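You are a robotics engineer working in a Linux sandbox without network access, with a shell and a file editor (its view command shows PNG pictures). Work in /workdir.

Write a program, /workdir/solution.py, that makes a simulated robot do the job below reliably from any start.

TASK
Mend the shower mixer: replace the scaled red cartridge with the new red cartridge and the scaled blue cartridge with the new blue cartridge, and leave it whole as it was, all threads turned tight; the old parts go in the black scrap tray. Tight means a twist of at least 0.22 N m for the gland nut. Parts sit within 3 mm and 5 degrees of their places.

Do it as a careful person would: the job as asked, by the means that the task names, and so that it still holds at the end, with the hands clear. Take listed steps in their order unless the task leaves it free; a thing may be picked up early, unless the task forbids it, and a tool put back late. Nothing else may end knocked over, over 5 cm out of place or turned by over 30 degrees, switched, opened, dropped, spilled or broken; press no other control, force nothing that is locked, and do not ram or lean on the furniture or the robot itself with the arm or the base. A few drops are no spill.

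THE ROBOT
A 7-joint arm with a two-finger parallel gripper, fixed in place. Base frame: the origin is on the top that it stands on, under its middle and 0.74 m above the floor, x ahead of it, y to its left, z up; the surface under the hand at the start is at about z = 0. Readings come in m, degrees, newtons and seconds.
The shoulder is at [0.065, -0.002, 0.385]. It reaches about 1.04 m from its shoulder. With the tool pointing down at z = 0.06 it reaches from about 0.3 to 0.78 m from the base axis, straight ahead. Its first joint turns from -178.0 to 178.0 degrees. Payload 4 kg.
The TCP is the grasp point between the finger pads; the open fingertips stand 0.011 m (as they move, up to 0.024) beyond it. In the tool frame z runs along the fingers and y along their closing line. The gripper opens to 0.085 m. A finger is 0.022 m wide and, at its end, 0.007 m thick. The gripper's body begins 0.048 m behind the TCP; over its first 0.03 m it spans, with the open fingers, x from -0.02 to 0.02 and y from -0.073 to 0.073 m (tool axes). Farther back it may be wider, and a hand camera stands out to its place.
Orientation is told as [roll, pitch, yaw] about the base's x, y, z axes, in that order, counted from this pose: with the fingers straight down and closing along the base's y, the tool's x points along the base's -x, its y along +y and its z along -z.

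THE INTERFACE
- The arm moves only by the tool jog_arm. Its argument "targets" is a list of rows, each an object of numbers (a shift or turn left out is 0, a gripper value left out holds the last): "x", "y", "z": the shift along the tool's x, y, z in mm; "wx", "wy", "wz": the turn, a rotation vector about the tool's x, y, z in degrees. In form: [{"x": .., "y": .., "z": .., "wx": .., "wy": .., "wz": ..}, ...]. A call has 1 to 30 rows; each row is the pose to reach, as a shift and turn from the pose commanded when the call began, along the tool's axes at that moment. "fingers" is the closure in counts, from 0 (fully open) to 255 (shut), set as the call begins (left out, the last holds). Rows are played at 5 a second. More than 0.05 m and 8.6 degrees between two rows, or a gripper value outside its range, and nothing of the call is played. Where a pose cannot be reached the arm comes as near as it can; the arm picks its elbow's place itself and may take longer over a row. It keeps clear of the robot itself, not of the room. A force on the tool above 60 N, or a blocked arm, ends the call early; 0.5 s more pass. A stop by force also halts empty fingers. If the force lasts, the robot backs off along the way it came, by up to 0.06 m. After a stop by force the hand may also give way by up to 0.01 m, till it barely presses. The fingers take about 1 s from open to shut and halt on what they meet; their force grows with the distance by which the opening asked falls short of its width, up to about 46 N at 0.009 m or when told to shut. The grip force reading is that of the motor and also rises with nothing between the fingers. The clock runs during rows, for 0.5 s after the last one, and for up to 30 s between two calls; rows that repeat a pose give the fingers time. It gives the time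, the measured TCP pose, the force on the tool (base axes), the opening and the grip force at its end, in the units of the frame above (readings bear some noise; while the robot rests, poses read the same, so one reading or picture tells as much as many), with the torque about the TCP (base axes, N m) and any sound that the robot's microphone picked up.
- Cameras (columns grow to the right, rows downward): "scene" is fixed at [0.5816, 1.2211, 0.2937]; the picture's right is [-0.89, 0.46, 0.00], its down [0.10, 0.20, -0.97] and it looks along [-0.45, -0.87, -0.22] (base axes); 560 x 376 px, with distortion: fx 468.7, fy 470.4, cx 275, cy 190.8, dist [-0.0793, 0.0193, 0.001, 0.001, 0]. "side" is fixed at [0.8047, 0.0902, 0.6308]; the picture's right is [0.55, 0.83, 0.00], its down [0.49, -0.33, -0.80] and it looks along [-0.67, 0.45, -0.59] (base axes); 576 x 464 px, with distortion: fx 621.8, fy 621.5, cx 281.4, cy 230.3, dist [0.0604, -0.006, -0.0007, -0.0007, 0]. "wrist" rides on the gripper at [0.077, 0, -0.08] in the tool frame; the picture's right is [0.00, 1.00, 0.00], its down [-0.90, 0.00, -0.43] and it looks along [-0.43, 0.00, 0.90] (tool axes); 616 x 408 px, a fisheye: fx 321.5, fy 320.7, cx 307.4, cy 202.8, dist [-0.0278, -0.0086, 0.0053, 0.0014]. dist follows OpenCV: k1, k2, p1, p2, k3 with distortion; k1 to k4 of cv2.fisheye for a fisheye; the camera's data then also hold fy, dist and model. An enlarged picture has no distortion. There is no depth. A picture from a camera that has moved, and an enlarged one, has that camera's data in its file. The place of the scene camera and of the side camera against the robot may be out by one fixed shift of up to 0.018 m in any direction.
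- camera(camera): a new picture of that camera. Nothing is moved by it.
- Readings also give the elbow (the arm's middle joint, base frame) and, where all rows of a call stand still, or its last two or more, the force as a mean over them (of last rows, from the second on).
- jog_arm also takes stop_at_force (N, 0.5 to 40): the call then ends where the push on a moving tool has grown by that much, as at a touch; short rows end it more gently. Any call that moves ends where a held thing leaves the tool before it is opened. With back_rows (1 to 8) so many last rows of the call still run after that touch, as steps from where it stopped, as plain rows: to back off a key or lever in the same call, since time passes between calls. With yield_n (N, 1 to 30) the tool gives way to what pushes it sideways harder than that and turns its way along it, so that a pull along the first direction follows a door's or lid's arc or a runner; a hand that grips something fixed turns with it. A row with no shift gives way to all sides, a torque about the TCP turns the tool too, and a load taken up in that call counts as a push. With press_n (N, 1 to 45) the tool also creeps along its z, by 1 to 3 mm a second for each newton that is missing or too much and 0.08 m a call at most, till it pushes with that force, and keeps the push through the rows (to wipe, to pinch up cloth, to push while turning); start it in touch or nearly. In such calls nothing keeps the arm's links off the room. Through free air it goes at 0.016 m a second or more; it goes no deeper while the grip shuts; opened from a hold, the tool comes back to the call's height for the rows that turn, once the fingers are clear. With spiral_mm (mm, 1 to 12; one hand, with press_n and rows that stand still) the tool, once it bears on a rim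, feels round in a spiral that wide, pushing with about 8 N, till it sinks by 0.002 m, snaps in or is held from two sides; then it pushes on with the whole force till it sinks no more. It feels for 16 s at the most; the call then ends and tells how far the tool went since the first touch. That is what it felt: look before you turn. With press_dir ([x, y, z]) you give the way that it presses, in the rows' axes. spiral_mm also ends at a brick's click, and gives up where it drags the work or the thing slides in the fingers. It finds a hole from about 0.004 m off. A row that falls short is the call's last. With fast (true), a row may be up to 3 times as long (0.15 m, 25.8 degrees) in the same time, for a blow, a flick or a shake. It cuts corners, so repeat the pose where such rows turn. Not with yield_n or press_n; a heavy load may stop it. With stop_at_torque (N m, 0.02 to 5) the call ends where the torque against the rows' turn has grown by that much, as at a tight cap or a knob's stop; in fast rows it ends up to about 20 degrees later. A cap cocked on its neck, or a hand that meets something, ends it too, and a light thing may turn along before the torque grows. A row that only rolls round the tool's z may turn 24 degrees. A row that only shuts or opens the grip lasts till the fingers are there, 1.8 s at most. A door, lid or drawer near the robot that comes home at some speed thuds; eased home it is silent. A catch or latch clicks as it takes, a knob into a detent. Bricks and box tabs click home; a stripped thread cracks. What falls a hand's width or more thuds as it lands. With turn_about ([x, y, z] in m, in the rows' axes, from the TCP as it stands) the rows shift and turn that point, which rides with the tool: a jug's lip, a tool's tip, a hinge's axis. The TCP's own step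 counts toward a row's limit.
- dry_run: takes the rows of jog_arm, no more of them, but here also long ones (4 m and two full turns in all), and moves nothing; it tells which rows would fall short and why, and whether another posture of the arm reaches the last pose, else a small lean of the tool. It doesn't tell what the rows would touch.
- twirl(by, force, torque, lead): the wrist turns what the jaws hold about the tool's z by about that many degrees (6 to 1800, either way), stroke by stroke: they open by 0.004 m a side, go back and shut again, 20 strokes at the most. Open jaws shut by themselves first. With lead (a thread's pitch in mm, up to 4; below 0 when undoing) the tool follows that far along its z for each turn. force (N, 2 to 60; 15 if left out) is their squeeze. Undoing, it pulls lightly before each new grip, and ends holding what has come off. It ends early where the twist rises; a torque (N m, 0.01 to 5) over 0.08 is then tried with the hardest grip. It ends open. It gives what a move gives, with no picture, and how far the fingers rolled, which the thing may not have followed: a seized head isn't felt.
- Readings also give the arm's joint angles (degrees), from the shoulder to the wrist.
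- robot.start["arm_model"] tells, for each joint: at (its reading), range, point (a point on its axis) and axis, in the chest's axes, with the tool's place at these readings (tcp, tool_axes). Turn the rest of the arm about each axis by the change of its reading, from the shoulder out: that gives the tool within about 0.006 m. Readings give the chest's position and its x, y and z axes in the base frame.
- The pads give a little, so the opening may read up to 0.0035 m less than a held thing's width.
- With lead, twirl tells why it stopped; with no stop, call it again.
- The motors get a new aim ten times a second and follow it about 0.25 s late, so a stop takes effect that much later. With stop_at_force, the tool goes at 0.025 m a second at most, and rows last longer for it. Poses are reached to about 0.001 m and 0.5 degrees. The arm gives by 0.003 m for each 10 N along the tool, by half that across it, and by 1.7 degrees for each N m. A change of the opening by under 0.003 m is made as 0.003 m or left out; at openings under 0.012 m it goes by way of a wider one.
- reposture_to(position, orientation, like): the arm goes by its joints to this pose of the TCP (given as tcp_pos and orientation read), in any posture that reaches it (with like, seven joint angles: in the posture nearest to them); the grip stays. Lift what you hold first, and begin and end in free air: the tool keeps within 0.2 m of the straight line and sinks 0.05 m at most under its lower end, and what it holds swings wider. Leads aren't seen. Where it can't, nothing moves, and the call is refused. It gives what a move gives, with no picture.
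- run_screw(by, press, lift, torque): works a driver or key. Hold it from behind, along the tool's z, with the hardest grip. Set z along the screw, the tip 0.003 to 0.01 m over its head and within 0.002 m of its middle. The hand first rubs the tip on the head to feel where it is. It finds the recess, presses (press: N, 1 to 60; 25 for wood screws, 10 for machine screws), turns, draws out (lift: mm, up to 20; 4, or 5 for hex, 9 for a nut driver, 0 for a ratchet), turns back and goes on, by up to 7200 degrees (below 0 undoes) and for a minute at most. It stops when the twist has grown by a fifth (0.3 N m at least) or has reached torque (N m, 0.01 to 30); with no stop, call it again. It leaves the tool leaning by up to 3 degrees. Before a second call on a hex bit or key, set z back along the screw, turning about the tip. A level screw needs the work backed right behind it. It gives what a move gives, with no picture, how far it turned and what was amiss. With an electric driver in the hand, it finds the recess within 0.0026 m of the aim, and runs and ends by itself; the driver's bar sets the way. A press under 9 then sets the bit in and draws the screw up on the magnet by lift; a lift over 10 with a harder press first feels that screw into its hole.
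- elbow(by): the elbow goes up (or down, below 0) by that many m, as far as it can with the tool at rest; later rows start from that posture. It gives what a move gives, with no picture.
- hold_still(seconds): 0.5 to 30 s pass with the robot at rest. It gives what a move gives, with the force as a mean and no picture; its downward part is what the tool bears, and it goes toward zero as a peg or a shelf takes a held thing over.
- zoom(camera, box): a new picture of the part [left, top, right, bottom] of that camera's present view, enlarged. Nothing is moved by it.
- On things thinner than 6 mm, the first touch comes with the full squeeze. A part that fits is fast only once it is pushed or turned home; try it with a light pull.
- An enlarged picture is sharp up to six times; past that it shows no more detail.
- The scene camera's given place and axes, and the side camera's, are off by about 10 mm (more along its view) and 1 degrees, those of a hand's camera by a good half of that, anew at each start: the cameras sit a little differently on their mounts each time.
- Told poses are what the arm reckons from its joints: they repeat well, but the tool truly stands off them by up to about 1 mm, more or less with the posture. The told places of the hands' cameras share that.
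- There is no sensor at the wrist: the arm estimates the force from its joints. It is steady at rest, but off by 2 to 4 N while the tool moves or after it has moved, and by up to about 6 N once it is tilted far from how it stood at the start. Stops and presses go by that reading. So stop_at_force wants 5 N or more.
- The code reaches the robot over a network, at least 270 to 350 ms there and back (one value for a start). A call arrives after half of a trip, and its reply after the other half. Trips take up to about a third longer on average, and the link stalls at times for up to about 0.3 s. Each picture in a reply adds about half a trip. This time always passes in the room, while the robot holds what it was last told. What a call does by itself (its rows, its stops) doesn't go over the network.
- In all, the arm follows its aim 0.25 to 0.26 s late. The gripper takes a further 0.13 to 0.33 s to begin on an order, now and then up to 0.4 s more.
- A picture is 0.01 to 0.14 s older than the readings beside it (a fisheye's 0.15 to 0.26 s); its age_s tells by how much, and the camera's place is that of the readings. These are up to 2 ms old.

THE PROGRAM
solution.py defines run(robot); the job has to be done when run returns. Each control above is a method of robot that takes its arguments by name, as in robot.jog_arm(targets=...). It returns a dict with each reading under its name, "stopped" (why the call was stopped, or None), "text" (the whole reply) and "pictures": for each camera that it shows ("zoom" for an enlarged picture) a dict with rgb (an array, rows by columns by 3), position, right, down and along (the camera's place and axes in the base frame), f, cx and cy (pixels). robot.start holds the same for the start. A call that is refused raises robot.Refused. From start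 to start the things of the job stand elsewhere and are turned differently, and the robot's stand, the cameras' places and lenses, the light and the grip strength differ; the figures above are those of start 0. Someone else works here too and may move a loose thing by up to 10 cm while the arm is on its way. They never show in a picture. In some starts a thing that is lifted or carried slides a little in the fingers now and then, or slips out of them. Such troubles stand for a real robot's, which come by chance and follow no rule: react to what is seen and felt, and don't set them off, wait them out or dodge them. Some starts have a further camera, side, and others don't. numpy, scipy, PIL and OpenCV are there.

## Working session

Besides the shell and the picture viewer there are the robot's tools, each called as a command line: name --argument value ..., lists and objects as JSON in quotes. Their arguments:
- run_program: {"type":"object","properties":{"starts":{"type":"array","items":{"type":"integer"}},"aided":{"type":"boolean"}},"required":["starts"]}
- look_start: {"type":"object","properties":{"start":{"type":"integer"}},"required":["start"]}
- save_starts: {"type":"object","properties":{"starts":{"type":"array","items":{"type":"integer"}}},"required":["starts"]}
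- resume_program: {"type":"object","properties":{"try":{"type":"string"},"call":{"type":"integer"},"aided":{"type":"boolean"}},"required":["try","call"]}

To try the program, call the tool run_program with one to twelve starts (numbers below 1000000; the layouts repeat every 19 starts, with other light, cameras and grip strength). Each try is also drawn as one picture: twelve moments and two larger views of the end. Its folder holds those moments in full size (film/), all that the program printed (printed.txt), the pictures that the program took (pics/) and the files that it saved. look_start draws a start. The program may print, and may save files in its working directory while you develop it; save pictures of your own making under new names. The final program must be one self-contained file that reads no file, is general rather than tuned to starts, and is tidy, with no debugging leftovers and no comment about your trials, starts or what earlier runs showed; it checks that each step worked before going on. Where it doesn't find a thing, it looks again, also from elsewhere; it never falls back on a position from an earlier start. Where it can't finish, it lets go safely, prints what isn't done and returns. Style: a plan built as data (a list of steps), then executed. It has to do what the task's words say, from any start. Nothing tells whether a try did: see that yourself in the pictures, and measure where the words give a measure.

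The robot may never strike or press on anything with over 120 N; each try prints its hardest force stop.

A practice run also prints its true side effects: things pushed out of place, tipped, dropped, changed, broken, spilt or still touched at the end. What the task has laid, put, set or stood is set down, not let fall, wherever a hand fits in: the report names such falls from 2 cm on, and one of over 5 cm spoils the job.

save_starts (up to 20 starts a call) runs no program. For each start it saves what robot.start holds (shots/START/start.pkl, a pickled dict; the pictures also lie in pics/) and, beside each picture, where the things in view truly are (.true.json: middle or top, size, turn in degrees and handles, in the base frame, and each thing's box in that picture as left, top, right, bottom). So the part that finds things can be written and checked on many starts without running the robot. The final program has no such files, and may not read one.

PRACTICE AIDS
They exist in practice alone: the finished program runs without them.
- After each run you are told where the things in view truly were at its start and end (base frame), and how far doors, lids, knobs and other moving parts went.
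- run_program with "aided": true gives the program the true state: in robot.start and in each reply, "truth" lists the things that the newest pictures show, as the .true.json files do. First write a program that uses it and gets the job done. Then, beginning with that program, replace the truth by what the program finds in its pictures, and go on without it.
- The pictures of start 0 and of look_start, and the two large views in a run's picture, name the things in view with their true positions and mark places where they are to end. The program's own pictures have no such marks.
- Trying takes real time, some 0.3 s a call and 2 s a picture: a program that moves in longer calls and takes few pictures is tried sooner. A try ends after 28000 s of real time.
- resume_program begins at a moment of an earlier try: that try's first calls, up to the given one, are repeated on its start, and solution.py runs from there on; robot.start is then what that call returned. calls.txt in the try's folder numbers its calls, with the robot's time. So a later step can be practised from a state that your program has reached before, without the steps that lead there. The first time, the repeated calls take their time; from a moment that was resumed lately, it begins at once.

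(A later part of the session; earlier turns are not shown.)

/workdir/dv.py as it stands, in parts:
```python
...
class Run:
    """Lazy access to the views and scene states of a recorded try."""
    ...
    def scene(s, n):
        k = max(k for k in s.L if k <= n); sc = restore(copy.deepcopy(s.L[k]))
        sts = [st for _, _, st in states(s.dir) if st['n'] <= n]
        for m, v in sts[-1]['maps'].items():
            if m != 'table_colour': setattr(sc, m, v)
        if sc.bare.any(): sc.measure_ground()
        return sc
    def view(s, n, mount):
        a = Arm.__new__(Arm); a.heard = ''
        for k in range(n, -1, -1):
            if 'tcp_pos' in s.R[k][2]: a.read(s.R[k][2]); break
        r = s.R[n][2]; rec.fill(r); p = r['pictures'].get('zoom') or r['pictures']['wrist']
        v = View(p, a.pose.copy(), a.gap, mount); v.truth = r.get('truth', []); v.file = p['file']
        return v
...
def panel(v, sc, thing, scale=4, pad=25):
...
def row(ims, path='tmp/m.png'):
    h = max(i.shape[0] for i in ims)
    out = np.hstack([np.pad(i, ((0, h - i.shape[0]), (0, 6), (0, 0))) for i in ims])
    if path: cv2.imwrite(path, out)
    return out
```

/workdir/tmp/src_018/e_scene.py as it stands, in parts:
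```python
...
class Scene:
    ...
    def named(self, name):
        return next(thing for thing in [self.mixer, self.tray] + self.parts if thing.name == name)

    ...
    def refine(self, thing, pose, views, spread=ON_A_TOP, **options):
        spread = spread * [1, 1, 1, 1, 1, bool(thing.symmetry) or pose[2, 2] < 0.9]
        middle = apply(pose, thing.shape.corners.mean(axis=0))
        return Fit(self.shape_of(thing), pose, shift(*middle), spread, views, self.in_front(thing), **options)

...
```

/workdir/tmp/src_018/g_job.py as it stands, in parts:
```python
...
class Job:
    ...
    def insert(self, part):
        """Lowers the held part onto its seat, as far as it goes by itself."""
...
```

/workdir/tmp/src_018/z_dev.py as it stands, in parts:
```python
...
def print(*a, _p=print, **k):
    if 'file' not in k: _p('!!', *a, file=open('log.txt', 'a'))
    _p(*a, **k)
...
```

```bash
cd /workdir && cat src/d_things.py src/z_dev.py src/y_drop.py; cat tmp/ed.py; cat tmp/d2.py; cat dv.py
```

```text
# ---------------------------------------------------------------- the things of the job

SIDES = {"red": (RED, -0.05), "blue": (BLUE, 0.05)}
BOARD_TOP, TRAY_FLOOR, PITCH = 0.008, 0.004, 0.002


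class Thing:
    """Its frame has the origin under its middle and z along its axis; pose is None until it is found.

    marks: (paint, place, area) of patches to find it by.
    pairs: (place, area) of blue patches with a red twin at -x, which give the thing's direction.
    tilts: the turns about its y with which it lies on a level top, upright first.
    symmetry: the turn about its axis that leaves it looking the same, 0 for a round thing.
    patience: from how many more places it may be looked for."""

    marks, pairs, tilts, symmetry = (), (), (0,), 0
    fitted, scrapped, last_seen, patience = False, False, None, 32

    def __init__(self, name, *solids):
        self.name, self.shape, self.pose = name, Shape(*solids), None
        self.rests = [self.tipped(y=tilt) for tilt in self.tilts]

    def tipped(self, x=0, y=0):
        """The pose in which it touches a level top when it is turned so."""
        return raised(turn(x, y), -lowest(turn(x, y), self.shape.corners))

    @property
    def place(self):
        return self.pose[:3, 3]

    def middle(self, pose):
        return apply(pose, (self.shape.corners.min(axis=0) + self.shape.corners.max(axis=0)) / 2)

    @property
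    def upright(self):
        return self.pose[2, 2] > 0.95


class Part(Thing):
    """A thing that goes on the mixer.

    seat: its pose on the mixer.
    entry, stop: how far above the seat it can first meet the mixer, and where it comes to rest by itself.
    width: what the fingers close on.
    facings, holds_at: the directions from which they can do so, and the places along its x.
    hold: the height above its foot of the TCP in the usual grip from above.
    waists: the places along its axis for the pads when it does not stand upright.
    lean: how far the hand may lean while it takes the part off the mixer or puts it on.
    pull: the force that may be needed to lift it.
    askew, ledges: the turns about its x and y with which, and the heights at which, it may lie after a fall.
    dangles: the tilts with which it may hang on the tip of a stem."""

    seat = entry = width = hold = waists = None
    stop, facings, holds_at, lean, pull = 0.0, range(0, 360, 15), (0,), 8, 15
    askew, ledges, dangles = [(0, 25), (0, 60), (0, 120), (0, 155)], (), ()

    @property
    def opening(self):
        return self.width + 0.016


class Body(Thing):
    symmetry = 360
    pairs = [((0.05, 0, 0.119), 0.0005), ((0.083, 0, 0.081), 0.00015), ((0.05, -0.034, 0.009), 0.00025),
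             ((0.109, 0, 0.028), 0.0004)]

    def __init__(self):
        solids = [prism(rectangle(0.2383, 0.0986), 0, 0.008, spacing=0.004, rims=[1]),
                  lathe([(0.0142, -0.1016), (0.0142, 0.1016)], BRASS, shift(z=0.024) @ turn(y=90),
                        spacing=0.004, rims=[]),
                  lathe([(0.0117, 0), (0.0117, 0.045)], BRASS, shift(z=0.024) @ turn(x=-90), rims=[1])]
        for paint, x in SIDES.values():
            solids += [lathe([(0.0089, 0.009)], paint, shift(x, -0.0341)),
                       lathe([(0.0145, 0.1016), (0.0145, 0.1156)], paint, shift(z=0.024) @ turn(y=90 * np.sign(x))),
                       lathe([(0.0152, 0.024), (0.0152, 0.06)], BRASS, shift(x), rims=[1])]
        super().__init__("mixer", *solids)


class Tray(Thing):
    marks, symmetry = [(DARK, (0, 0, 0.016), 0.015)], 180

    def __init__(self):
        super().__init__("scrap tray", prism(rectangle(0.13, 0.11, 0.012), 0, 0.028, DARK, spacing=0.004))


class Handle(Part):
    """snapped: whether it has been pressed onto its stem and not been pulled since."""

    snapped, ledges, dangles = True, (0.081,), (15, 35)
    width, hold, waists, entry, stop, pull, tilts = 0.042, 0.027, (0.016, 0.026), 0.027, 0.006, 40, (0, 90, 180)

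    def __init__(self, side):
        paint, x = SIDES[side]
        super().__init__(side + " handle", lathe([(0.021, 0), (0.021, 0.033), (0.018, 0.036)]),
                         lathe([(0.0129, 0.0362)], paint))
        self.marks = [(paint, (0, 0, 0.036), 0.0005), (PLAIN, (0, 0, 0.018), 0.002)]
        self.seat = shift(x, 0, 0.083)


class Plate(Part):
    length, width, hold, waists, entry, seat = 0.19, 0.056, 0.022, (0.012,), 0.039, shift(z=0.071)
    facings, holds_at, symmetry, tilts = (0, 180), (0, -0.02, 0.02, -0.04, 0.04, -0.06, 0.06), 360, (0, 90, 180)
    marks, pairs, ledges = [(PLAIN, (0, 0, 0.005), 0.01)], [((0.083, 0, 0.01), 0.00015)], (0.04, 0.071, 0.11)
    askew = ([(sense * x, 0) for x in range(20, 180, 20) for sense in (-1, 1)]
             + [(0, y) for y in (-30, -15, 15, 30, 150, 165)])

    def __init__(self):
        super().__init__("cover plate", prism(rectangle(self.length, 0.0558), 0, 0.01, spacing=0.004),
                         *[lathe([(0.0069, 0.0105)], paint, shift(1.66 * x)) for paint, x in SIDES.values()],
                         *[lathe([(0.0073, 0)], PLAIN, shift(x) @ face)
                           for _, x in SIDES.values() for face in (shift(z=0.01), turn(x=180))])


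class Nut(Part):
    """wound: by how many degrees it is screwed on."""

    width, hold, waists, entry, stop = 0.039, 0.025, (0.011, 0.016), 0.045, 0.006
    facings, symmetry, tilts, dangles, wound = range(30, 360, 60), 60, (0, 90, 180), (15, 35, 55, 165), 1230
    marks = [(BRASS, (0, 0, 0.011), 0.0016), (PLAIN, (0, 0, 0.011), 0.0018)]

    def __init__(self, side):
        super().__init__(side + " gland nut", prism(polygon(6, 0.0225, 30), 0, 0.022, BRASS),
                         lathe([(0.007, 0.022)]), lathe([(0.0157, 0)], PLAIN, turn(x=180)))
        self.seat = shift(SIDES[side][1], 0, 0.049)


class Cartridge(Part):
    width, hold, waists, entry, lean, tilts = 0.012, 0.062, (0.04, 0.048, 0.06), 0.02, 36, (0, 99.5)
    askew = [(0, 30), (0, 55), (0, 80), (0, 120), (0, 140)]

    def __init__(self, age, side):
        paint, x = SIDES[side]
        metal = BRASS if age == "new" else PLAIN
        super().__init__(f"{age} {side} cartridge", lathe([(0.01, 0), (0.01, 0.02)], metal, rims=[0]),
                         lathe([(0.0134, 0.0205), (0.0134, 0.0248)], paint),
                         lathe([(0.006, 0.025), (0.006, 0.069), (0.0052, 0.07)], metal, rims=[1, 2]))
        self.marks, self.new = [(paint, (0, 0, 0.023), 0.0003)], age == "new"
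        self.seat = shift(x, 0, 0.04)




import pickle as _pickle, time as _time, traceback as _tb
_S = {}
def _P(*a):
    with open('log.txt', 'a') as f: print(*a, file=f)
def _mm(v, n=1): return np.round(np.asarray(v) * 1000, n).tolist()
def _fmt(p): return f"{_mm(p[:3,3])} y{heading(p[:3,0] if abs(p[2,2])>.9 else p[:3,2]):.1f} t{angle(p[:3,2],UP):.1f}"
class _Rec:
    def __init__(s, robot):
        s._r = robot; s.start = robot.start; s.Refused = robot.Refused; s._f = open('rec.pkl', 'wb'); s._t = _time.time(); s.n = 0; s.t = 0; s.truth = []
        s._put('start', {}, robot.start)
    def _put(s, name, kw, r):
        d = dict(r); d.pop('arm_model', None)
        d['pictures'] = {k: {a: (b if a != 'rgb' else None) for a, b in p.items()} for k, p in r.get('pictures', {}).items()}
        _pickle.dump((name, kw, d, _time.time() - s._t), s._f); s._f.flush()
        s.t = r.get('t', s.t)
        if name == 'camera': s.truth = r.get('truth', [])
        if r.get('heard'): _P('    heard', r['heard'])
    def __getattr__(s, name):
        def call(**kw):
            r = getattr(s._r, name)(**kw); s.n += 1; s._put(name, kw, r); s.last = r
            return r
        return call
def _wrap(cls, name, after):
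    f = cls.__dict__[name]; static = isinstance(f, staticmethod); f = f.__func__ if static else f
    def g(*a, **k):
        t0 = _time.process_time(); before = None
        for x in a[:2]:
            if isinstance(x, Thing) and x.pose is not None: before = x.pose.copy()
        r = f(*a, **k); after(a, k, r, before, _time.process_time() - t0); return r
    setattr(cls, name, staticmethod(g) if static else g)
def _truth(thing, pose):
    key = {'mixer': 'shower', 'scrap tray': 'tray'}.get(thing.name, thing.name.replace(' handle', ' topped').replace('red gland', 'gland').replace('blue gland', 'gland'))
    mid = apply(pose, (0, 0, .004 if 'tray' in key else thing.shape.corners[:, 2].max() / 2))
    d = [mid - np.array(t.get('centre', t.get('top'))) for t in _S['r'].truth if key in t['name']]
    return 'err ' + str(_mm(min(d, key=np.linalg.norm))) if d else ''
def _fit(tag):
    def after(a, k, r, before, dt):
        thing = [x for x in a[:2] if isinstance(x, Thing)][0]
        if r is None: return _P(f"    {tag} {thing.name}: none cpu{dt:.0f}")
        d = '' if before is None else f"d{_mm((r.pose - before)[:3, 3])} r{np.round(rotvec(r.pose @ inverse(before)), 1).tolist()}"
        _P(f"    {tag} #{_S['r'].n} {thing.name}: s{r.score:.2f} w{r.weight:.2f} n{r.count} {_fmt(r.pose)} {d} {_truth(thing, r.pose)} cpu{dt:.0f}")
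    return after
for _n in ('track', 'discover', 'settle', 'in_hand', 'pin_down'): _wrap(Scene, _n, _fit(_n))
def _arm(tag):
    def after(a, k, r, before, dt):
        s = a[0]; q = s.reply
        _P(f"  {tag} #{_S['r'].n} {_mm(a[1][:3, 3]) if tag == 'feel' else np.round(a[1], 1)} -> {r} p{_mm(s.pose[:3,3])} roll{polar(s.pose)[3]:.0f} lean{angle(s.pose[:3,2],-UP):.1f} F{q['force']} Tz{s.twist} gap{s.gap}")
    return after
for _n in ('feel', 'roll'): _wrap(Arm, _n, _arm(_n))
_wrap(Arm, 'play', lambda a, k, r, b, dt: _P('  SPIRAL', a[0].reply['text'][:420].replace('\n', ' ')) if 'press_n' in k else _P('  STOP', a[0].reply['stopped']) if r and 'fast' in k else None)
_wrap(Scene, 'calibrate', lambda a, k, r, b, dt: _P('    calibrate', r, np.round(untwist(a[0].mount.error) * [1e3, 1e3, 1e3, 1, 1, 1], 2).tolist(), _fmt(a[0].mixer.pose)))
_wrap(Scene, 'is_bare', lambda a, k, r, b, dt: _P('    bare', r, _fmt(a[3])))
def _looked(a, k, r, b, dt):
    _P(f"  look #{_S['r'].n} t{_S['r'].t} p{_mm(r.hand[:3,3],0)} roll{polar(r.hand)[3]:.0f} lean{angle(r.hand[:3,2],-UP):.0f}")
    st = _state(a[0]); st['maps'] = dict(table_colour=a[0].scene.table_colour)
    with open('looks.pkl', 'ab') as f: _pickle.dump(st, f)
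_wrap(Job, 'look', _looked)
_wrap(Job, 'examine', lambda a, k, r, b, dt: _P('  EXAMINED', a[1].name, *([f's{r.score:.2f} w{r.weight:.2f} n{r.count}', _fmt(r.pose)] if r else ['NONE']), [{k: v for k, v in t.items() if k in ('centre', 'tilt', 'yaw')} for t in _S['r'].truth if a[1].name.split()[-1] in t['name'] and (a[1].name.replace(' handle', ' topped')[:8] in t['name'] or 'nut' in t['name'])]))
_wrap(Job, 'press_home', lambda a, k, r, b, dt: _P('  pressed', _mm(a[0].arm.pose[2, 3] - a[2][2, 3])))
_attempt, _recover = Job.attempt, Job.recover
def _state(job):
    s = job.scene
    return dict(mount=s.mount.error, maps={k: getattr(s, k) for k in ('bare', 'wooden', 'paper', 'tall', 'table_colour')}, held=job.held and job.held.name, grip=job.grip, aim=job.arm.aim, n=_S['r'].n,
                things={t.name: {k: v for k, v in t.__dict__.items() if k in ('pose', 'fitted', 'scrapped', 'wound', 'last_seen')} for t in [s.mixer, s.tray] + s.parts})
def _attempt2(job, action, name):
    _P(f"== {action} {name} #{_S['r'].n} t{_S['r'].t} real{_time.time() - _S['r']._t:.0f}")
    _S['job'] = job
    _S.setdefault('states', []).append((action, name, copy.deepcopy(_state(job))))
    import gzip
    with gzip.open('states.pkl.gz', 'wb') as f: _pickle.dump(_S['states'], f)
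    return _attempt(job, action, name)
Job.attempt = _attempt2
def print(*a, _p=print, **k):
    if 'file' not in k: _p('!!', *a, file=open('log.txt', 'a'))
    _p(*a, **k)
_run = run
def run(robot):
    _S.clear(); _S['r'] = _Rec(robot)
    try: _run(_S['r'])
    except Exception: _P(_tb.format_exc()); raise
    _P('END', _S['r'].t, round(_time.time() - _S['r']._t))


_play = Arm.play
def _play2(arm, poses, **k):
    job = _S.get('job'); rng = _S.setdefault('rng', np.random.default_rng(int(abs(_S['r'].start['pictures']['wrist']['rgb'].astype(int).sum()))))
    done = _S.setdefault('dropped', {})
    if job and job.held and k.get('fast') and len(poses) > 3 and np.linalg.norm((poses[-1] - arm.aim)[:2, 3]) > 0.05 and done.get(job.held.name, 0) < _MOST and rng.random() < _RATE:
        done[job.held.name] = done.get(job.held.name, 0) + 1
        moving = [i for i, p in enumerate(poses) if np.linalg.norm((p - arm.aim)[:2, 3]) > 0.002]
        n = int(rng.integers(max(moving[0] - 1, 0), len(poses)))
        if n: _play(arm, poses[:n], **k)
        _P('  DROP', job.held.name, _fmt(arm.aim @ job.grip), 'in mixer frame', _mm(apply(inverse(job.scene.mixer.pose), (arm.aim @ job.grip)[:3, 3]), 0))
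        _play(arm, poses[n:n + 3], fast=True, fingers=counts(arm.gap + 0.006))
        arm.grip(0)
        raise Trouble('dropped on purpose')
    return _play(arm, poses, **k)
Arm.play = _play2
_RATE, _MOST = 0.3, 1
def sub(f,a,b,n=1):
    s=open(f).read(); assert s.count(a)>=1,(f,a); open(f,'w').write(s.replace(a,b) if n==0 else s.replace(a,b,n))
def cut(f,a,b,new):
    s=open(f).read(); i=s.index(a); j=s.index(b,i) if b else len(s); open(f,'w').write(s[:i]+new+s[j:])
import sys; sys.path.insert(0,'.')
from dv import *
def case(name,part,ns):
    r=Run(name); sc=r.scene(ns[-1]); p=sc.named(part); sc.forget(p)
    vs=[r.view(n,sc.mount) for n in ns]; t0=time.time()
    f=sc.pin_down(p,vs); p.pose=f.pose; t1=time.time()
    mid=apply(f.pose,(0,0,p.shape.corners[:,2].max()/2)); key=part.replace(' handle',' topped').replace('red gland','gland').replace('blue gland','gland')
    T=[t for v in vs for t in v.truth if key in t['name']]; t=min(T,key=lambda t:np.linalg.norm(mid-t['centre'])) if T else None
    print(name,part,ns,f's{f.score:.2f} w{f.weight:.2f} n{f.count}',fmt(f.pose),'err',t and np.round((mid-t['centre'])*1000,1),t and t['tilt'],f'cpu{t1-t0:.0f}',flush=True)
    return r,sc,p,vs
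if __name__=='__main__':
    for a in [('015_start197','cover plate',(269,272,275)),('015_start197','cover plate',(277,280,283)),('015_start206','new red cartridge',(112,114,117)),('015_start206','new red cartridge',(120,123,126)),('015_start206','new red cartridge',(145,148,151)),
          ('015_start198','blue gland nut',(233,236,239)),('015_start198','blue gland nut',(241,244,247)),('015_start198','red handle',(335,337,340)),('015_start204','cover plate',(272,275,278)),('015_start192','red gland nut',(128,130,133))]: case(*a)
from dev import *
import os
class Run:
    """Lazy access to the views and scene states of a recorded try."""
    def __init__(s, name):
        s.dir = name if os.path.isdir(name) else glob.glob(f'runs/*{name}')[-1]
        s.R = rec.load(s.dir); s.L = {l['n']: l for l in looks(s.dir)}
    def scene(s, n):
        k = max(k for k in s.L if k <= n); sc = restore(copy.deepcopy(s.L[k]))
        sts = [st for _, _, st in states(s.dir) if st['n'] <= n]
        for m, v in sts[-1]['maps'].items():
            if m != 'table_colour': setattr(sc, m, v)
        if sc.bare.any(): sc.measure_ground()
        return sc
    def view(s, n, mount):
        a = Arm.__new__(Arm); a.heard = ''
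        for k in range(n, -1, -1):
            if 'tcp_pos' in s.R[k][2]: a.read(s.R[k][2]); break
        r = s.R[n][2]; rec.fill(r); p = r['pictures'].get('zoom') or r['pictures']['wrist']
        v = View(p, a.pose.copy(), a.gap, mount); v.truth = r.get('truth', []); v.file = p['file']
        return v
def crop(v, im, things, scale, pad=40):
    px = v.project(np.vstack([apply(t.pose, t.shape.corners) for t in things]))
    lo = np.maximum(px.min(0) - pad, 0).astype(int) * scale; hi = (px.max(0) + pad).astype(int) * scale
    return im[lo[1]:hi[1], lo[0]:hi[0]]
def panel(v, sc, thing, scale=4, pad=25):
    raw = cv2.resize(v.rgb[:, :, ::-1].astype(np.uint8), None, fx=scale, fy=scale, interpolation=cv2.INTER_CUBIC)
    im = raw.copy(); o = Outline(v, sc.shape_of(thing), thing.pose, thing.pose, sc.in_front(thing))
    if len(o):
        m, s = o.match(2)
        for p, mm, ss in zip(o.pixels, m, s):
            q = (p + .5) * scale - .5
            cv2.circle(im, (int(q[0]*16), int(q[1]*16)), 24, (0,255,0) if ss>.5 and abs(mm)<1 else (0,255,255) if ss>.5 else (0,0,255), -1, cv2.LINE_AA, 4)
    return np.vstack([crop(v, x, [thing], scale, pad) for x in (raw, im)])
def row(ims, path='tmp/m.png'):
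    h = max(i.shape[0] for i in ims)
    out = np.hstack([np.pad(i, ((0, h - i.shape[0]), (0, 6), (0, 0))) for i in ims])
    if path: cv2.imwrite(path, out)
    return out
```

```bash
cd /workdir && ls runs | tail -14; cat src/c_vision.py
```

```text
017_start426
017_start427
018_start412
018_start418
018_start500
018_start501
018_start502
018_start503
018_start505
018_start508
018_start509
018_start511
018_start514
018_start517
# ---------------------------------------------------------------- shapes and pictures

PLAIN, RED, BLUE, BRASS, DARK = range(5)


def polygon(corners, size=1.0, start=0.0):
    angles = np.radians(start + np.arange(corners) * 360 / corners)
    return size * np.c_[np.cos(angles), np.sin(angles)]


def rectangle(length, width, corner=0.0):
    centres = np.array([[1, 1], [-1, 1], [-1, -1], [1, -1]]) * (np.array([length, width]) / 2 - corner)
    arcs = [polygon(12, corner, 90 * k)[:4 if corner else 1] + centre for k, centre in enumerate(centres)]
    return np.vstack(arcs)


CIRCLE = polygon(32)


def level(outline, z):
    return np.c_[outline, np.full(len(outline), z)]


class Solid:
    """A convex body through a stack of outlines, with sample points along its edges."""

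    def __init__(self, levels, paint=PLAIN, pose=np.eye(4), spacing=0.002, rims=None):
        rings = apply(pose, np.array(levels))
        ahead = np.roll(rings, -1, axis=1)
        count, flat = rings.shape[1], len(rings) == 1
        top = np.broadcast_to(pose[:3, 2], (1, count, 3))
        sides = unit(np.cross(ahead[:-1] - rings[:-1], rings[1:] - rings[:-1]))
        faces = np.concatenate([top if flat else -top, sides, top])
        self.paint, self.corners = paint, rings.reshape(-1, 3)
        normals = np.vstack([faces[0, :1], sides.reshape(-1, 3), faces[-1, :1]])
        self.planes = None if flat else np.c_[normals, -(self.corners @ normals.T).max(axis=0)]
        edges = []
        for j, k in np.ndindex(len(rings), count):
            if rims is None or j in rims:
                outward = np.cross(ahead[j, k] - rings[j, k], top[0, 0]) if flat else faces[j, k] + faces[j + 1, k]
                edges.append((rings[j, k], ahead[j, k], faces[j, k], faces[j + 1, k], outward, 0))
            if j + 1 < len(rings):
                one, other = sides[j, k - 1], sides[j, k]
                edges.append((rings[j, k], rings[j + 1, k], one, other, one + other, count > 8))
        samples = []
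        for a, b, one, other, outward, smooth in edges:
            pieces = max(1, round(np.linalg.norm(b - a) / spacing))
            samples += [np.r_[a + (b - a) * (i + 0.5) / pieces, unit(b - a), one, other, unit(outward),
                              smooth, paint, flat] for i in range(pieces)]
        self.samples = np.array(samples)

    def moved(self, pose):
        other = copy.copy(self)
        other.corners = apply(pose, self.corners)
        other.samples = self.samples.copy()
        other.samples[:, :15] = (self.samples[:, :15].reshape(-1, 3) @ pose[:3, :3].T).reshape(-1, 15)
        other.samples[:, :3] += pose[:3, 3]
        other.planes = None if self.planes is None else self.planes @ inverse(pose)
        return other

    def hides(self, points, eye):
        near = points @ self.planes[:, :3].T + self.planes[:, 3] + 0.0003
        far = self.planes[:, :3] @ eye + self.planes[:, 3] + 0.0003
        crossing = near / np.where(near == far, 1e-12, near - far)
        enter = np.where(near > 0, crossing, 0).max(axis=1)
        leave = np.where(far > 0, crossing, 1).min(axis=1)
        return (enter < leave) & ~((near > 0) & (far > 0)).any(axis=1)


def lathe(profile, paint=PLAIN, pose=np.eye(4), **options):
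    """A round solid from (radius, height) pairs; one pair alone makes a flat spot."""
    return Solid([level(CIRCLE * r, z) for r, z in profile], paint, pose, **options)


def prism(outline, bottom, top, paint=PLAIN, **options):
    return Solid([level(outline, bottom), level(outline, top)], paint, **options)


class Shape:
    def __init__(self, *solids):
        self.pieces = solids
        self.solids = [solid for solid in solids if solid.planes is not None]
        self.samples = np.vstack([solid.samples for solid in solids])
        self.corners = np.vstack([solid.corners for solid in self.solids])

    def hides(self, pose, points, eye):
        """Which of the points this shape, at this pose, hides from the eye."""
        points, eye = apply(inverse(pose), points), apply(inverse(pose), eye)
        hidden = np.zeros(len(points), bool)
        rays = unit(points - eye)
        for solid in self.solids:
            middle = solid.corners.mean(axis=0)
            size = np.linalg.norm(solid.corners - middle, axis=1).max()
            close = ~hidden & (np.linalg.norm(np.cross(rays, middle - eye), axis=1) < size)
            if close.any():
                hidden[close] = solid.hides(points[close], eye)
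        return hidden


def finger_hulls(gap):
    """Convex point sets, in the tool frame, that wrap the fingers and their links."""
    tip, pad = finger_reach(gap), gap / 2
    parts = [[(0.0118, pad - 0.0004, tip + 0.001), (0.0118, pad + 0.008, tip + 0.001),
              (0.0118, pad + 0.0145, tip - 0.018), (0.0118, pad - 0.0004, tip - 0.05),
              (0.0118, pad + 0.018, tip - 0.05)],
             [(0.02, pad + 0.001, tip - 0.039), (0.02, pad + 0.03, tip - 0.038), (0.02, pad + 0.032, tip - 0.05),
              (0.02, 0.005, -0.075), (0.02, 0.074, -0.075)]]
    return [np.array([(x * front, y * side, z) for x, y, z in part for front in (-1, 1)])
            for part in parts for side in (-1, 1)]


class Mount:
    """How the wrist camera truly sits, against the place that the robot tells."""

    def __init__(self):
        self.error = np.eye(4)


class View:
    """A wrist picture with its camera, its colour layers and the part of it that the hand leaves clear."""

    def __init__(self, picture, hand, gap, mount):
        self.hand, self.gap, self.mount = hand, gap, mount
        self.told = shift(*picture["position"])
        self.told[:3, :3] = Rotation.from_matrix(
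            np.column_stack([picture[axis] for axis in ("right", "down", "along")])).as_matrix()
        self.focal = np.array([picture["f"], picture.get("fy", picture["f"])])
        self.centre = np.array([picture["cx"], picture["cy"]])
        self.lens = np.array(picture["dist"], float) if picture.get("model") == "fisheye" else None
        rgb = cv2.GaussianBlur(picture["rgb"].astype(np.float32), (0, 0), 0.6)
        r, g, b = np.moveaxis(rgb, 2, 0)
        self.rgb = rgb
        self.tints = np.dstack([np.minimum(r - g, r - 2 * g + b) / (r + 20), np.minimum(b - g, b - r) / (b + 20),
                                (np.minimum(r, g) - b) / (g + 20), -np.log(rgb.max(axis=2) + 10)])
        self.grain = float(np.median(np.linalg.norm(rgb[:, 2:] - rgb[:, :-2], axis=2)))
        self.mask_hand()

    def cover(self, bodies):
        """The pixels that convex sets of points cover."""
        mask = np.zeros(self.rgb.shape[:2], np.uint8)
        for points in bodies:
            cv2.fillConvexPoly(mask, cv2.convexHull(self.project(points).round().astype(np.int32)), 1)
        return mask > 0

    def mask_hand(self):
        ahead = self.rays(np.dstack(np.indices(self.rgb.shape[:2])[::-1])) @ self.pose[:3, 2] > 0.5
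        fingers = self.cover(apply(self.hand, between(hull)) for hull in finger_hulls(self.gap))
        self.clear = ndimage.binary_erosion(ahead & ~fingers, iterations=2)

    @property
    def pose(self):
        return self.told @ self.mount.error

    @property
    def eye(self):
        return self.pose[:3, 3]

    def bent(self, theta):
        return theta * np.polyval(np.r_[self.lens[::-1], 1.0], theta ** 2)

    def project(self, points):
        local = apply(inverse(self.pose), points)
        side = np.maximum(np.linalg.norm(local[..., :2], axis=-1), 1e-9)
        theta = np.minimum(np.arctan2(side, local[..., 2]), 1.4)
        out = np.tan(theta) if self.lens is None else self.bent(theta)
        return local[..., :2] * (out / side)[..., None] * self.focal + self.centre

    def rays(self, pixels):
        flat = (np.asarray(pixels, float) - self.centre) / self.focal
        out = np.maximum(np.linalg.norm(flat, axis=-1), 1e-9)
        table = np.linspace(0, 1.4, 300)
        theta = np.arctan(out) if self.lens is None else np.interp(out, self.bent(table), table)
        local = np.concatenate([flat * (np.sin(theta) / out)[..., None], np.cos(theta)[..., None]], axis=-1)
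        return local @ self.pose[:3, :3].T

    def ground(self, pixels, z):
        """Where the rays through these pixels come down to a height."""
        rays = self.rays(pixels)
        return self.eye + rays * ((z - self.eye[2]) / np.minimum(rays[..., 2:], -0.05))

    def shows(self, pixels):
        height, width = self.clear.shape
        pixels = np.round(pixels).astype(int)
        return self.clear[np.clip(pixels[..., 1], 0, height - 1), np.clip(pixels[..., 0], 0, width - 1)]

    def blobs(self, mask):
        """The pixels of each patch of a mask."""
        _, labels, stats, _ = cv2.connectedComponentsWithStats((mask & self.clear).astype(np.uint8))
        return [np.argwhere(labels == label)[:, ::-1] for label in np.flatnonzero(stats[:, 4] >= 8) if label]

    @staticmethod
    def sample(layer, pixels):
        grid = pixels.astype(np.float32).reshape(len(pixels), -1, 2)
        values = cv2.remap(layer, grid, None, cv2.INTER_LINEAR, borderMode=cv2.BORDER_REPLICATE)
        return values.reshape(pixels.shape[:-1] + layer.shape[2:])

    def contrast(self, pixels, normals, paints, width):
        """For edges by places: the step in colour across each, and how well it suits the paint inside.

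        Metal mirrors whatever is round it, so any colour suits it."""
        across = width * normals[:, None]
        inner, outer = self.sample(self.rgb, pixels - across), self.sample(self.rgb, pixels + across)
        step = np.linalg.norm(inner - outer, axis=-1)
        suits = np.clip((step - 1.5 * self.grain) / (0.015 * (inner + outer).sum(axis=-1) + 4), 0, 1)
        layer = np.maximum(paints - 1, 0)[:, None, None]
        inner, outer = (np.take_along_axis(self.sample(self.tints, pixels + side * 1.3 * across), layer, 2)[..., 0]
                        for side in (-1, 1))
        coloured = np.clip((inner - outer) / 0.12, 0, 1) * np.clip((inner - 0.03) / 0.09, 0, 1)
        gates = [1.0, coloured, coloured, 1.0, np.clip((inner - outer) / 0.25, 0, 1)]
        return step, suits * np.choose(paints[:, None], gates) * self.shows(pixels)


class Outline:
    """The edges of a shape at a pose that a view can show, and how they move with the pose."""

    def __init__(self, view, shape, pose, frame, others=()):
        samples = shape.samples
        sight = apply(inverse(pose), view.eye) - samples[:, :3]
        one, other = ((sight * samples[:, k:k + 3]).sum(axis=1) > 0 for k in (6, 9))
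        border = (one != other) | ((samples[:, 17] > 0) & one)
        keep = border | (one & (samples[:, 15] == 0) & ~np.isin(samples[:, 16], (RED, BLUE, DARK)))
        keep[keep] = view.shows(view.project(apply(pose, samples[keep, :3])))
        for body, place in [(shape, pose)] + [(thing.shape, thing.pose) for thing in others]:
            keep[keep] = ~body.hides(place, apply(pose, samples[keep, :3]), view.eye)
        samples = samples[keep]
        points = apply(pose, samples[:, :3])
        self.view, self.paints = view, samples[:, 16].astype(int)
        self.pixels = view.project(points)
        slopes = np.stack([view.project(points + 1e-4 * axis) - self.pixels for axis in np.eye(3)], axis=2) / 1e-4
        along, outward = (np.einsum("nij,nj->ni", slopes, samples[:, k:k + 3] @ pose[:3, :3].T) for k in (3, 12))
        self.normals = unit(along[:, ::-1] * [1, -1])
        self.normals *= np.where((self.normals * outward).sum(axis=1) < 0, -1, 1)[:, None]
        swings = np.radians(np.cross(frame[:3, :3].T[None], (points - frame[:3, 3])[:, None])).transpose(0, 2, 1)
        self.motion = np.concatenate([slopes @ frame[:3, :3], slopes @ swings], axis=2)

    def __len__(self):
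        return len(self.pixels)

    def scan(self, steps, width):
        """For each small change of the pose, how well some of the edges then lie on the picture's."""
        some = np.linspace(0, len(self) - 1, min(len(self), 150)).astype(int)
        pixels = self.pixels[some, None] + np.einsum("nij,mj->nmi", self.motion[some], steps)
        return self.view.contrast(pixels, self.normals[some], self.paints[some], width)[1].mean(axis=0)

    def match(self, reach):
        """For each edge: how far out the picture's edge lies, and how clear it is."""
        offsets = np.arange(-reach - 0.5, reach + 0.6, 0.5)
        pixels = self.pixels[:, None] + offsets[:, None] * self.normals[:, None]
        step, suits = self.view.contrast(pixels, self.normals, self.paints, 1.0)
        before, here, after = step[:, :-2], step[:, 1:-1], step[:, 2:]
        suits = suits[:, 1:-1] * ((here >= before) & (here > after))
        best = (suits * here ** 0.3 / (1 + (offsets[1:-1] / reach) ** 2)).argmax(axis=1)
        before, here, after, suits = (a[np.arange(len(self)), best] for a in (before, here, after, suits))
        fraction = np.clip((after - before) / np.maximum(2 * here - before - after, 1e-6) / 4, -0.25, 0.25)
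        return offsets[best + 1] + fraction, suits


class Fit:
    """The pose near a guess that lays a shape's edges on those in the views.

    The pose may change along and about the frame's axes by about the spread (m and degrees).
    score is the share of the edges that are found; weight grows with each view that bears the pose out."""

    def __init__(self, shape, pose, frame, spread, views, others=(), reaches=(5, 3, 2, 2)):
        self.pose, self.score, self.weight, self.count, self.certainty = pose, 0.0, 0.0, 0, np.zeros((6, 6))
        prior = np.diag(1 / np.maximum(spread, 1e-7) ** 2)
        change = np.zeros(6)
        for reach in reaches:
            outlines = [Outline(view, shape, self.pose, frame, others) for view in views]
            outlines = [outline for outline in outlines if len(outline) >= 10]
            if not outlines:
                return
            misses, suits = np.hstack([outline.match(reach) for outline in outlines])
            slopes = np.vstack([np.einsum("ni,nij->nj", o.normals, o.motion) for o in outlines])
            step = np.zeros(6)
            for softness in (0.6, 0.35, 0.25, 0.25):
                weights = suits / (1 + ((misses - slopes @ step) / (softness * reach)) ** 2) ** 2
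                self.certainty = slopes.T * weights @ slopes
                step = np.linalg.solve(self.certainty + prior, slopes.T @ (weights * misses) - prior @ change)
            change += step
            self.pose = frame @ twist(change) @ inverse(frame) @ pose
        found = suits * np.exp(-(misses - slopes @ step) ** 2 / 2)
        shares = np.split(found, np.cumsum([len(outline) for outline in outlines[:-1]], dtype=int))
        self.score, self.count = float(found.mean()), len(found)
        self.weight = sum(max(share.mean() - 0.3, -0.1) * min(1, len(share) / 100) ** 0.5 for share in shares)

    @property
    def good(self):
        """Enough for a thing that was expected there."""
        return self.score > 0.44 and self.count >= 30

    @property
    def sure(self):
        return self.score > 0.57 and self.count >= 30


def search(shape, guesses, span, view, others=(), keep=3, plane=np.eye(4)):
    """Slides each guessed pose by up to span along a plane's x and y, and gives the likeliest places."""
    found = []
    for pose in guesses:
        outline = Outline(view, shape, pose, plane, others)
        if len(outline) < 10:
            continue
        pixel = 1 / np.linalg.norm(outline.motion[:, :, :2], axis=1).max(axis=1).mean()
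        width = max(1.2, span / pixel / 14)
        count = int(span / (1.3 * width * pixel)) + 1
        line = np.arange(-count, count + 1) * 1.3 * width * pixel
        steps = np.array([(x, y, 0, 0, 0, 0) for x in line for y in line])
        scores = outline.scan(steps, width)
        found.append((scores.max(), shift(*plane[:3, :3] @ steps[scores.argmax(), :3]) @ pose))
    return [pose for _, pose in sorted(found, key=lambda pair: -pair[0])[:keep]]
```

```bash
cd /workdir && for s in 503 511; do echo "=== $s"; grep -n -A22 'DROP cover' runs/018_start$s/log.txt | cut -c1-210 | head -60; done
```

```text
=== 503
51:  DROP cover plate [447.5, 427.5, 146.1] y60.0 t0.0 in mixer frame [12.0, -127.0, 146.0]
52-    heard thud
53-!! remove cover plate: dropped on purpose
54-  feel #51 [447.5, 427.5, 168.5] -> False p[447.2, 426.9, 168.9] roll12 lean0.2 F[0.8, 0.3, 0.3] Tz-0.12 gap0.0
55-  look #54 t143.7 p[447.0, 426.0, 250.0] roll-110 lean0
56-  look #57 t149.5 p[447.0, 427.0, 250.0] roll-0 lean0
57-  look #60 t156.0 p[447.0, 427.0, 250.0] roll110 lean0
58-    settle #60 cover plate: s0.25 w-0.15 n747 [326.3, 459.0, 70.6] y69.7 t0.1  err [-121.7, 34.0, 70.6] cpu0
59-    pin_down #60 cover plate: s0.83 w1.60 n668 [448.6, 426.1, 9.7] y-120.5 t180.0  err [0.6, 1.1, -0.3] cpu29
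60-  EXAMINED cover plate s0.83 w1.60 n668 [448.6, 426.1, 9.7] y-120.5 t180.0 [{'centre': [0.448, 0.425, 0.005], 'yaw': 59.0, 'tilt': 0}]
61-  look #62 t189.6 p[440.0, 414.0, 171.0] roll9 lean30
62-    track #62 cover plate: s0.88 w0.58 n106 [448.7, 426.4, 9.9] y-120.8 t180.0 d[0.1, 0.2, 0.2] r[0.0, -0.0, -0.3] err [0.7, 1.4, -0.1] cpu0
63-  feel #64 [441.0, 413.5, 25.3] -> False p[440.7, 413.3, 25.2] roll9 lean30.2 F[0.1, -0.4, 1.3] Tz-0.08 gap0.0723
64-  feel #66 [441.0, 413.5, 171.3] -> False p[441.5, 413.2, 171.6] roll9 lean30.1 F[1.0, -1.5, -1.2] Tz-0.23 gap0.056
65-  look #69 t218.1 p[433.0, 396.0, 225.0] roll-118 lean60
66-    in_hand #69 cover plate: s0.89 w0.59 n144 [444.8, 385.6, 239.2] y-45.0 t90.0 d[0.9, -0.1, -0.9] r[-0.2, 0.1, 0.1] err [0.4, 0.1, 0.2] cpu1
67-    bare True [444.0, 386.0, 95.0] y-45.0 t90.0
68-  feel #71 [432.3, 397.0, 70.6] -> True p[432.8, 397.5, 81.3] roll-118 lean60.1 F[1.4, -1.3, 0.2] Tz0.05 gap0.056
69-  look #75 t233.9 p[432.0, 397.0, 232.0] roll-118 lean60
70-    track #75 cover plate: s0.89 w0.59 n206 [444.3, 386.0, 95.5] y-44.5 t90.0 d[0.3, -0.0, 0.5] r[0.0, 0.0, 0.5] err [0.8, 0.5, 0.5] cpu0
71-  look #77 t238.8 p[459.0, 372.0, 261.0] roll-62 lean60
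72-    track #77 cover plate: s0.61 w0.31 n124 [444.1, 385.6, 94.8] y-45.8 t90.0 d[-0.2, -0.5, -0.7] r[-0.0, 0.0, -1.3] err [0.6, -0.0, -0.2] cpu0
73-  look #80 t247.7 p[458.0, 371.0, 232.0] roll117 lean60
=== 511
221:  DROP cover plate [379.0, 490.3, 147.3] y64.4 t0.1 in mixer frame [0.0, -70.0, 147.0]
222-    heard thud
223-!! fit cover plate: dropped on purpose
224-  feel #271 [378.7, 489.7, 168.5] -> False p[378.4, 489.4, 167.8] roll8 lean0.2 F[-0.5, 1.2, 1.1] Tz-0.11 gap0.0
225-  look #273 t748.5 p[378.0, 490.0, 250.0] roll110 lean0
226-  look #275 t751.8 p[379.0, 489.0, 250.0] roll0 lean0
227-  look #278 t758.2 p[379.0, 490.0, 250.0] roll-110 lean0
228-    settle #278 cover plate: s0.25 w-0.15 n802 [317.4, 519.3, 88.5] y64.3 t0.0  err [-64.6, 31.3, 83.5] cpu0
229-    pin_down #278 cover plate: s0.88 w1.73 n668 [383.5, 488.0, 14.4] y-116.8 t170.4  err [0.8, 0.4, -0.5] cpu34
230-  EXAMINED cover plate s0.88 w1.73 n668 [383.5, 488.0, 14.4] y-116.8 t170.4 [{'centre': [0.382, 0.488, 0.01], 'yaw': 63.0, 'tilt': 10}]
231-  look #281 t794.6 p[386.0, 487.0, 173.0] roll12 lean10
232-    track #281 cover plate: s0.93 w0.63 n188 [383.3, 488.2, 14.6] y-116.8 t170.4 d[-0.2, 0.2, 0.3] r[0.0, -0.0, 0.0] err [0.6, 0.6, -0.3] cpu0
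233-  feel #283 [385.4, 487.2, 28.5] -> False p[385.4, 487.1, 28.7] roll12 lean9.5 F[-1.8, 1.1, 2.0] Tz0.0 gap0.0724
234-  feel #285 [385.4, 487.2, 173.8] -> False p[385.4, 487.1, 173.6] roll12 lean9.5 F[-1.3, 0.9, -2.0] Tz-0.06 gap0.0559
235-  look #287 t822.1 p[478.0, 442.0, 169.0] roll73 lean0
236-    in_hand #287 cover plate: s0.76 w0.46 n170 [478.5, 441.9, 155.0] y-60.2 t179.8 d[0.9, -0.5, 0.4] r[0.1, 0.0, -0.1] err [0.5, -0.1, 0.0] cpu0
237-    bare True [477.5, 442.5, 10.0] y-60.0 t180.0
238-  feel #289 [476.6, 442.9, 13.9] -> True p[477.0, 443.5, 24.4] roll73 lean0.2 F[-0.2, -0.1, 2.5] Tz-0.02 gap0.0559
239-  look #293 t839.9 p[476.0, 443.0, 168.0] roll73 lean0
240-    track #293 cover plate: s0.92 w0.62 n188 [477.7, 443.7, 10.0] y-59.8 t180.0 d[0.2, 1.2, -0.0] r[0.0, 0.0, 0.2] err [0.7, 0.7, -0.0] cpu0
241-  look #295 t847.4 p[485.0, 430.0, 171.0] roll62 lean30
242-    track #295 cover plate: s0.91 w0.61 n108 [477.6, 443.5, 10.1] y-59.8 t180.0 d[-0.1, -0.2, 0.1] r[-0.0, -0.0, -0.0] err [0.6, 0.5, 0.1] cpu0
243-  look #297 t853.9 p[475.0, 448.0, 171.0] roll60 lean30
```

```bash
cd /workdir && sed -n 73,125p runs/018_start503/log.txt | cut -c1-220; echo ......; sed -n 243,290p runs/018_start511/log.txt | cut -c1-220
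```

```text
  look #80 t247.7 p[458.0, 371.0, 232.0] roll117 lean60
    track #80 cover plate: s0.57 w0.27 n270 [443.6, 385.6, 95.0] y-45.3 t90.0 d[-0.5, 0.0, 0.2] r[-0.0, 0.0, 0.5] err [0.2, 0.0, 0.0] cpu0
  look #82 t250.9 p[444.0, 386.0, 250.0] roll110 lean0
  look #85 t256.3 p[444.0, 385.0, 250.0] roll0 lean0
  look #88 t263.0 p[444.0, 386.0, 250.0] roll-110 lean0
    settle #88 cover plate: s0.29 w-0.00 n665 [323.3, 460.6, 70.4] y69.7 t0.1  err [-123.7, 78.6, -19.6] cpu0
    pin_down #88 cover plate: s0.45 w0.25 n254 [-80.1, 420.7, 36.2] y164.8 t0.0  err [-527.1, 38.7, -53.8] cpu13
  look #90 t280.8 p[76.0, 444.0, 330.0] roll-110 lean0
  look #93 t286.9 p[76.0, 444.0, 330.0] roll-0 lean0
  look #96 t293.1 p[75.0, 443.0, 330.0] roll110 lean0
    settle #96 cover plate: s0.29 w-0.02 n569 [325.6, 460.1, 69.5] y70.2 t0.1  err [-121.4, 78.1, -20.5] cpu0
    pin_down #96 cover plate: s0.52 w0.45 n473 [-33.4, 920.5, 32.3] y-159.7 t115.8  err [-484.7, 536.9, -64.9] cpu49
  EXAMINED cover plate NONE [{'centre': [0.447, 0.382, 0.095], 'yaw': 135.0, 'tilt': 90}]
  look #98 t327.0 p[395.0, 461.0, 360.0] roll-0 lean22
    discover cover plate: none cpu1
  look #100 t331.3 p[330.0, 322.0, 361.0] roll0 lean0
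    discover cover plate: none cpu1
  look #102 t335.1 p[568.0, 259.0, 360.0] roll0 lean22
    discover cover plate: none cpu0
  look #104 t338.2 p[627.0, 443.0, 360.0] roll-0 lean35
    discover cover plate: none cpu0
  look #106 t341.8 p[455.0, 144.0, 360.0] roll0 lean0
    discover cover plate: none cpu1
  look #108 t347.2 p[399.0, 636.0, 359.0] roll-0 lean35
    discover cover plate: none cpu1
  look #110 t351.5 p[134.0, 414.0, 360.0] roll-0 lean0
    discover #110 cover plate: s0.53 w0.23 n232 [487.3, 371.2, 95.0] y-13.9 t90.0  err [45.2, -12.0, -0.0] cpu3
  look #112 t359.2 p[488.0, 371.0, 249.0] roll110 lean0
  look #115 t365.4 p[487.0, 372.0, 251.0] roll-0 lean0
  look #118 t371.4 p[487.0, 371.0, 250.0] roll-110 lean0
    settle #118 cover plate: s0.32 w0.05 n487 [324.5, 459.8, 70.0] y70.4 t0.1  err [-122.5, 77.7, -20.0] cpu0
    pin_down #118 cover plate: s0.77 w0.47 n256 [98.0, 547.2, 46.0] y137.2 t32.8  err [-351.0, 167.1, -44.8] cpu13
  look #120 t389.0 p[99.0, 548.0, 331.0] roll-110 lean0
  look #123 t395.0 p[98.0, 548.0, 331.0] roll-0 lean0
  look #126 t401.9 p[98.0, 548.0, 330.0] roll110 lean0
    settle #126 cover plate: s0.31 w0.03 n539 [324.7, 460.8, 69.7] y70.1 t0.1  err [-122.3, 78.7, -20.3] cpu0
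    pin_down #126 cover plate: s0.73 w0.43 n256 [686.2, 515.2, 46.5] y8.3 t31.3  err [241.8, 133.5, -44.3] cpu61
  EXAMINED cover plate NONE [{'centre': [0.447, 0.382, 0.095], 'yaw': 135.0, 'tilt': 90}]
  look #128 t437.7 p[159.0, 561.0, 360.0] roll-0 lean22
    discover cover plate: none cpu3
  look #130 t446.9 p[759.0, 174.0, 360.0] roll0 lean35
    discover cover plate: none cpu0
  look #132 t450.1 p[630.0, 0.0, 361.0] roll0 lean22
    discover cover plate: none cpu0
  look #134 t453.0 p[473.0, -73.0, 360.0] roll-0 lean0
    discover #134 cover plate: s0.49 w0.19 n97 [469.7, 400.3, 103.0] y-170.0 t90.0  err [17.8, 17.5, 8.0] cpu1
  look #136 t459.1 p[470.0, 401.0, 250.0] roll110 lean0
  look #139 t465.6 p[470.0, 400.0, 250.0] roll0 lean0
  look #142 t471.8 p[470.0, 400.0, 250.0] roll-110 lean0
    settle #142 cover plate: s0.28 w0.00 n547 [323.8, 459.6, 70.6] y69.7 t0.1  err [-123.2, 77.6, -19.4] cpu0
    pin_down #142 cover plate: s0.80 w0.50 n256 [864.0, 372.5, 55.6] y164.5 t150.2  err [414.6, -8.8, -43.7] cpu9
  look #144 t484.4 p[772.0, 329.0, 228.0] roll-110 lean24
  look #147 t490.0 p[771.0, 330.0, 228.0] roll-0 lean24
......
  look #297 t853.9 p[475.0, 448.0, 171.0] roll60 lean30
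    track #297 cover plate: s0.88 w0.58 n130 [477.7, 443.7, 10.2] y-59.8 t180.0 d[0.1, 0.3, 0.1] r[-0.0, -0.0, -0.0] err [0.7, 0.7, 0.2] cpu0
  look #299 t860.8 p[485.0, 431.0, 172.0] roll62 lean30
    track #299 cover plate: s0.91 w0.61 n108 [477.3, 443.6, 10.0] y-59.8 t180.0 d[-0.4, -0.1, -0.1] r[0.0, 0.0, 0.0] err [0.3, 0.6, 0.0] cpu0
  feel #301 [484.9, 430.7, 25.4] -> False p[485.0, 430.7, 25.9] roll62 lean29.9 F[-1.2, 1.3, 1.6] Tz0.03 gap0.0721
  feel #303 [484.9, 430.7, 171.3] -> False p[485.1, 430.7, 171.7] roll62 lean30.0 F[-1.6, 1.3, -0.4] Tz-0.07 gap0.0559
  look #306 t893.3 p[447.0, 458.0, 225.0] roll110 lean60
    in_hand #306 cover plate: s0.83 w0.53 n146 [437.0, 469.1, 240.7] y134.8 t89.9 d[0.9, -0.1, 0.5] r[0.1, -0.2, -0.1] err [0.4, 0.7, 0.7] cpu1
    bare True [436.0, 469.0, 95.0] y135.0 t90.0
  feel #308 [446.3, 457.8, 69.4] -> True p[447.0, 458.2, 79.8] roll110 lean60.5 F[1.6, 0.1, 1.1] Tz0.15 gap0.0559
  look #312 t910.1 p[447.0, 458.0, 232.0] roll110 lean60
    track #312 cover plate: s0.73 w0.43 n206 [437.0, 469.8, 95.0] y135.0 t90.0 d[1.0, 0.8, 0.0] r[0.0, 0.0, 0.0] err [1.5, 0.3, 0.0] cpu0
  look #315 t923.5 p[424.0, 483.0, 235.0] roll-117 lean45
    track #315 cover plate: s0.56 w0.26 n270 [436.6, 469.7, 95.2] y135.0 t90.0 d[-0.5, -0.0, 0.2] r[-0.0, -0.0, 0.0] err [1.0, 0.3, 0.2] cpu0
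  look #317 t926.2 p[437.0, 470.0, 250.0] roll-110 lean0
  look #320 t932.0 p[437.0, 470.0, 250.0] roll-0 lean0
  look #323 t937.8 p[437.0, 470.0, 250.0] roll110 lean0
    settle #323 cover plate: s0.27 w-0.08 n639 [315.9, 522.1, 80.2] y64.1 t0.1  err [-116.1, 49.1, -9.8] cpu0
    pin_down #323 cover plate: s0.70 w0.40 n130 [-29.9, 398.9, 47.5] y168.5 t30.0  err [-464.3, -73.6, -43.2] cpu12
  look #325 t955.0 p[75.0, 408.0, 332.0] roll110 lean0
  look #327 t958.7 p[74.0, 409.0, 330.0] roll0 lean0
  look #329 t962.6 p[75.0, 409.0, 330.0] roll-110 lean0
    settle #329 cover plate: s0.29 w-0.00 n678 [313.8, 520.8, 70.7] y64.0 t0.1  err [-118.2, 47.8, -19.3] cpu0
    pin_down #329 cover plate: s0.50 w0.40 n481 [26.4, 799.3, 25.7] y43.2 t95.0  err [-402.0, 329.7, -69.8] cpu22
  EXAMINED cover plate NONE [{'centre': [0.432, 0.473, 0.095], 'yaw': 135.0, 'tilt': 90}]
  look #331 t988.2 p[395.0, 460.0, 360.0] roll-0 lean22
    discover cover plate: none cpu2
  look #333 t992.7 p[398.0, 636.0, 360.0] roll-0 lean35
    discover #333 cover plate: s0.47 w0.17 n164 [381.9, 463.8, 103.0] y-86.6 t90.0  err [-49.8, -14.2, 8.0] cpu2
  look #335 t998.6 p[382.0, 463.0, 250.0] roll-110 lean0
  look #338 t1003.9 p[382.0, 464.0, 250.0] roll-0 lean0
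  look #341 t1010.4 p[382.0, 464.0, 250.0] roll110 lean0
    settle #341 cover plate: s0.25 w-0.16 n799 [317.5, 519.3, 70.6] y63.8 t0.1  err [-114.5, 46.3, -19.4] cpu0
    pin_down cover plate: none cpu15
  EXAMINED cover plate NONE [{'centre': [0.432, 0.473, 0.095], 'yaw': 135.0, 'tilt': 90}]
  look #344 t1032.2 p[330.0, 321.0, 361.0] roll0 lean0
    discover cover plate: none cpu1
  look #346 t1036.4 p[627.0, 443.0, 360.0] roll-0 lean35
    discover cover plate: none cpu2
  look #348 t1041.0 p[568.0, 259.0, 360.0] roll-0 lean22
    discover cover plate: none cpu0
  look #350 t1045.5 p[158.0, 561.0, 360.0] roll-0 lean22
    discover cover plate: none cpu2
  look #352 t1050.0 p[133.0, 414.0, 360.0] roll0 lean0
    discover cover plate: none cpu1
  look #354 t1054.7 p[455.0, 144.0, 360.0] roll-0 lean0
    discover #354 cover plate: s0.47 w0.17 n219 [-24.7, 795.0, 18.0] y160.0 t180.0  err [-456.7, 322.0, -82.0] cpu1
  look #356 t1061.4 p[84.0, 730.0, 323.0] roll110 lean12
```

```bash
cd /workdir && cat > tmp/p1.py <<'E'
import sys; sys.path.insert(0,'.')
from dv import *
r=Run('018_start503'); sc=r.scene(80); p=sc.named('cover plate'); ims=[]
for n in (80,82,85,88):
    v=r.view(n,sc.mount); f=sc.refine(p,p.pose,[v]); print(n,f.score,f.weight,f.count)
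    ims.append(panel(v,sc,p,2,40))
vs=[r.view(n,sc.mount) for n in (82,85,88)]
f=sc.refine(p,p.pose,vs); print(f.score,f.weight,f.count)
row(ims)
r=Run('018_start511'); sc=r.scene(315); p=sc.named('cover plate')
vs=[r.view(n,sc.mount) for n in (317,320,323)]
f=sc.refine(p,p.pose,vs); print(f.score,f.weight,f.count)
E
timeout 500 python3 -u tmp/p1.py
```

```text
80 0.5662067112202014 0.2662067112202014 270
82 0.8748708839215792 0.5748708839215793 256
85 0.8078306138106925 0.5078306138106925 256
88 0.5914503203034666 0.29145032030346657 270
0.7292636167312796 1.29551027887877 782
0.7102613894589758 1.3424496761800533 656
```

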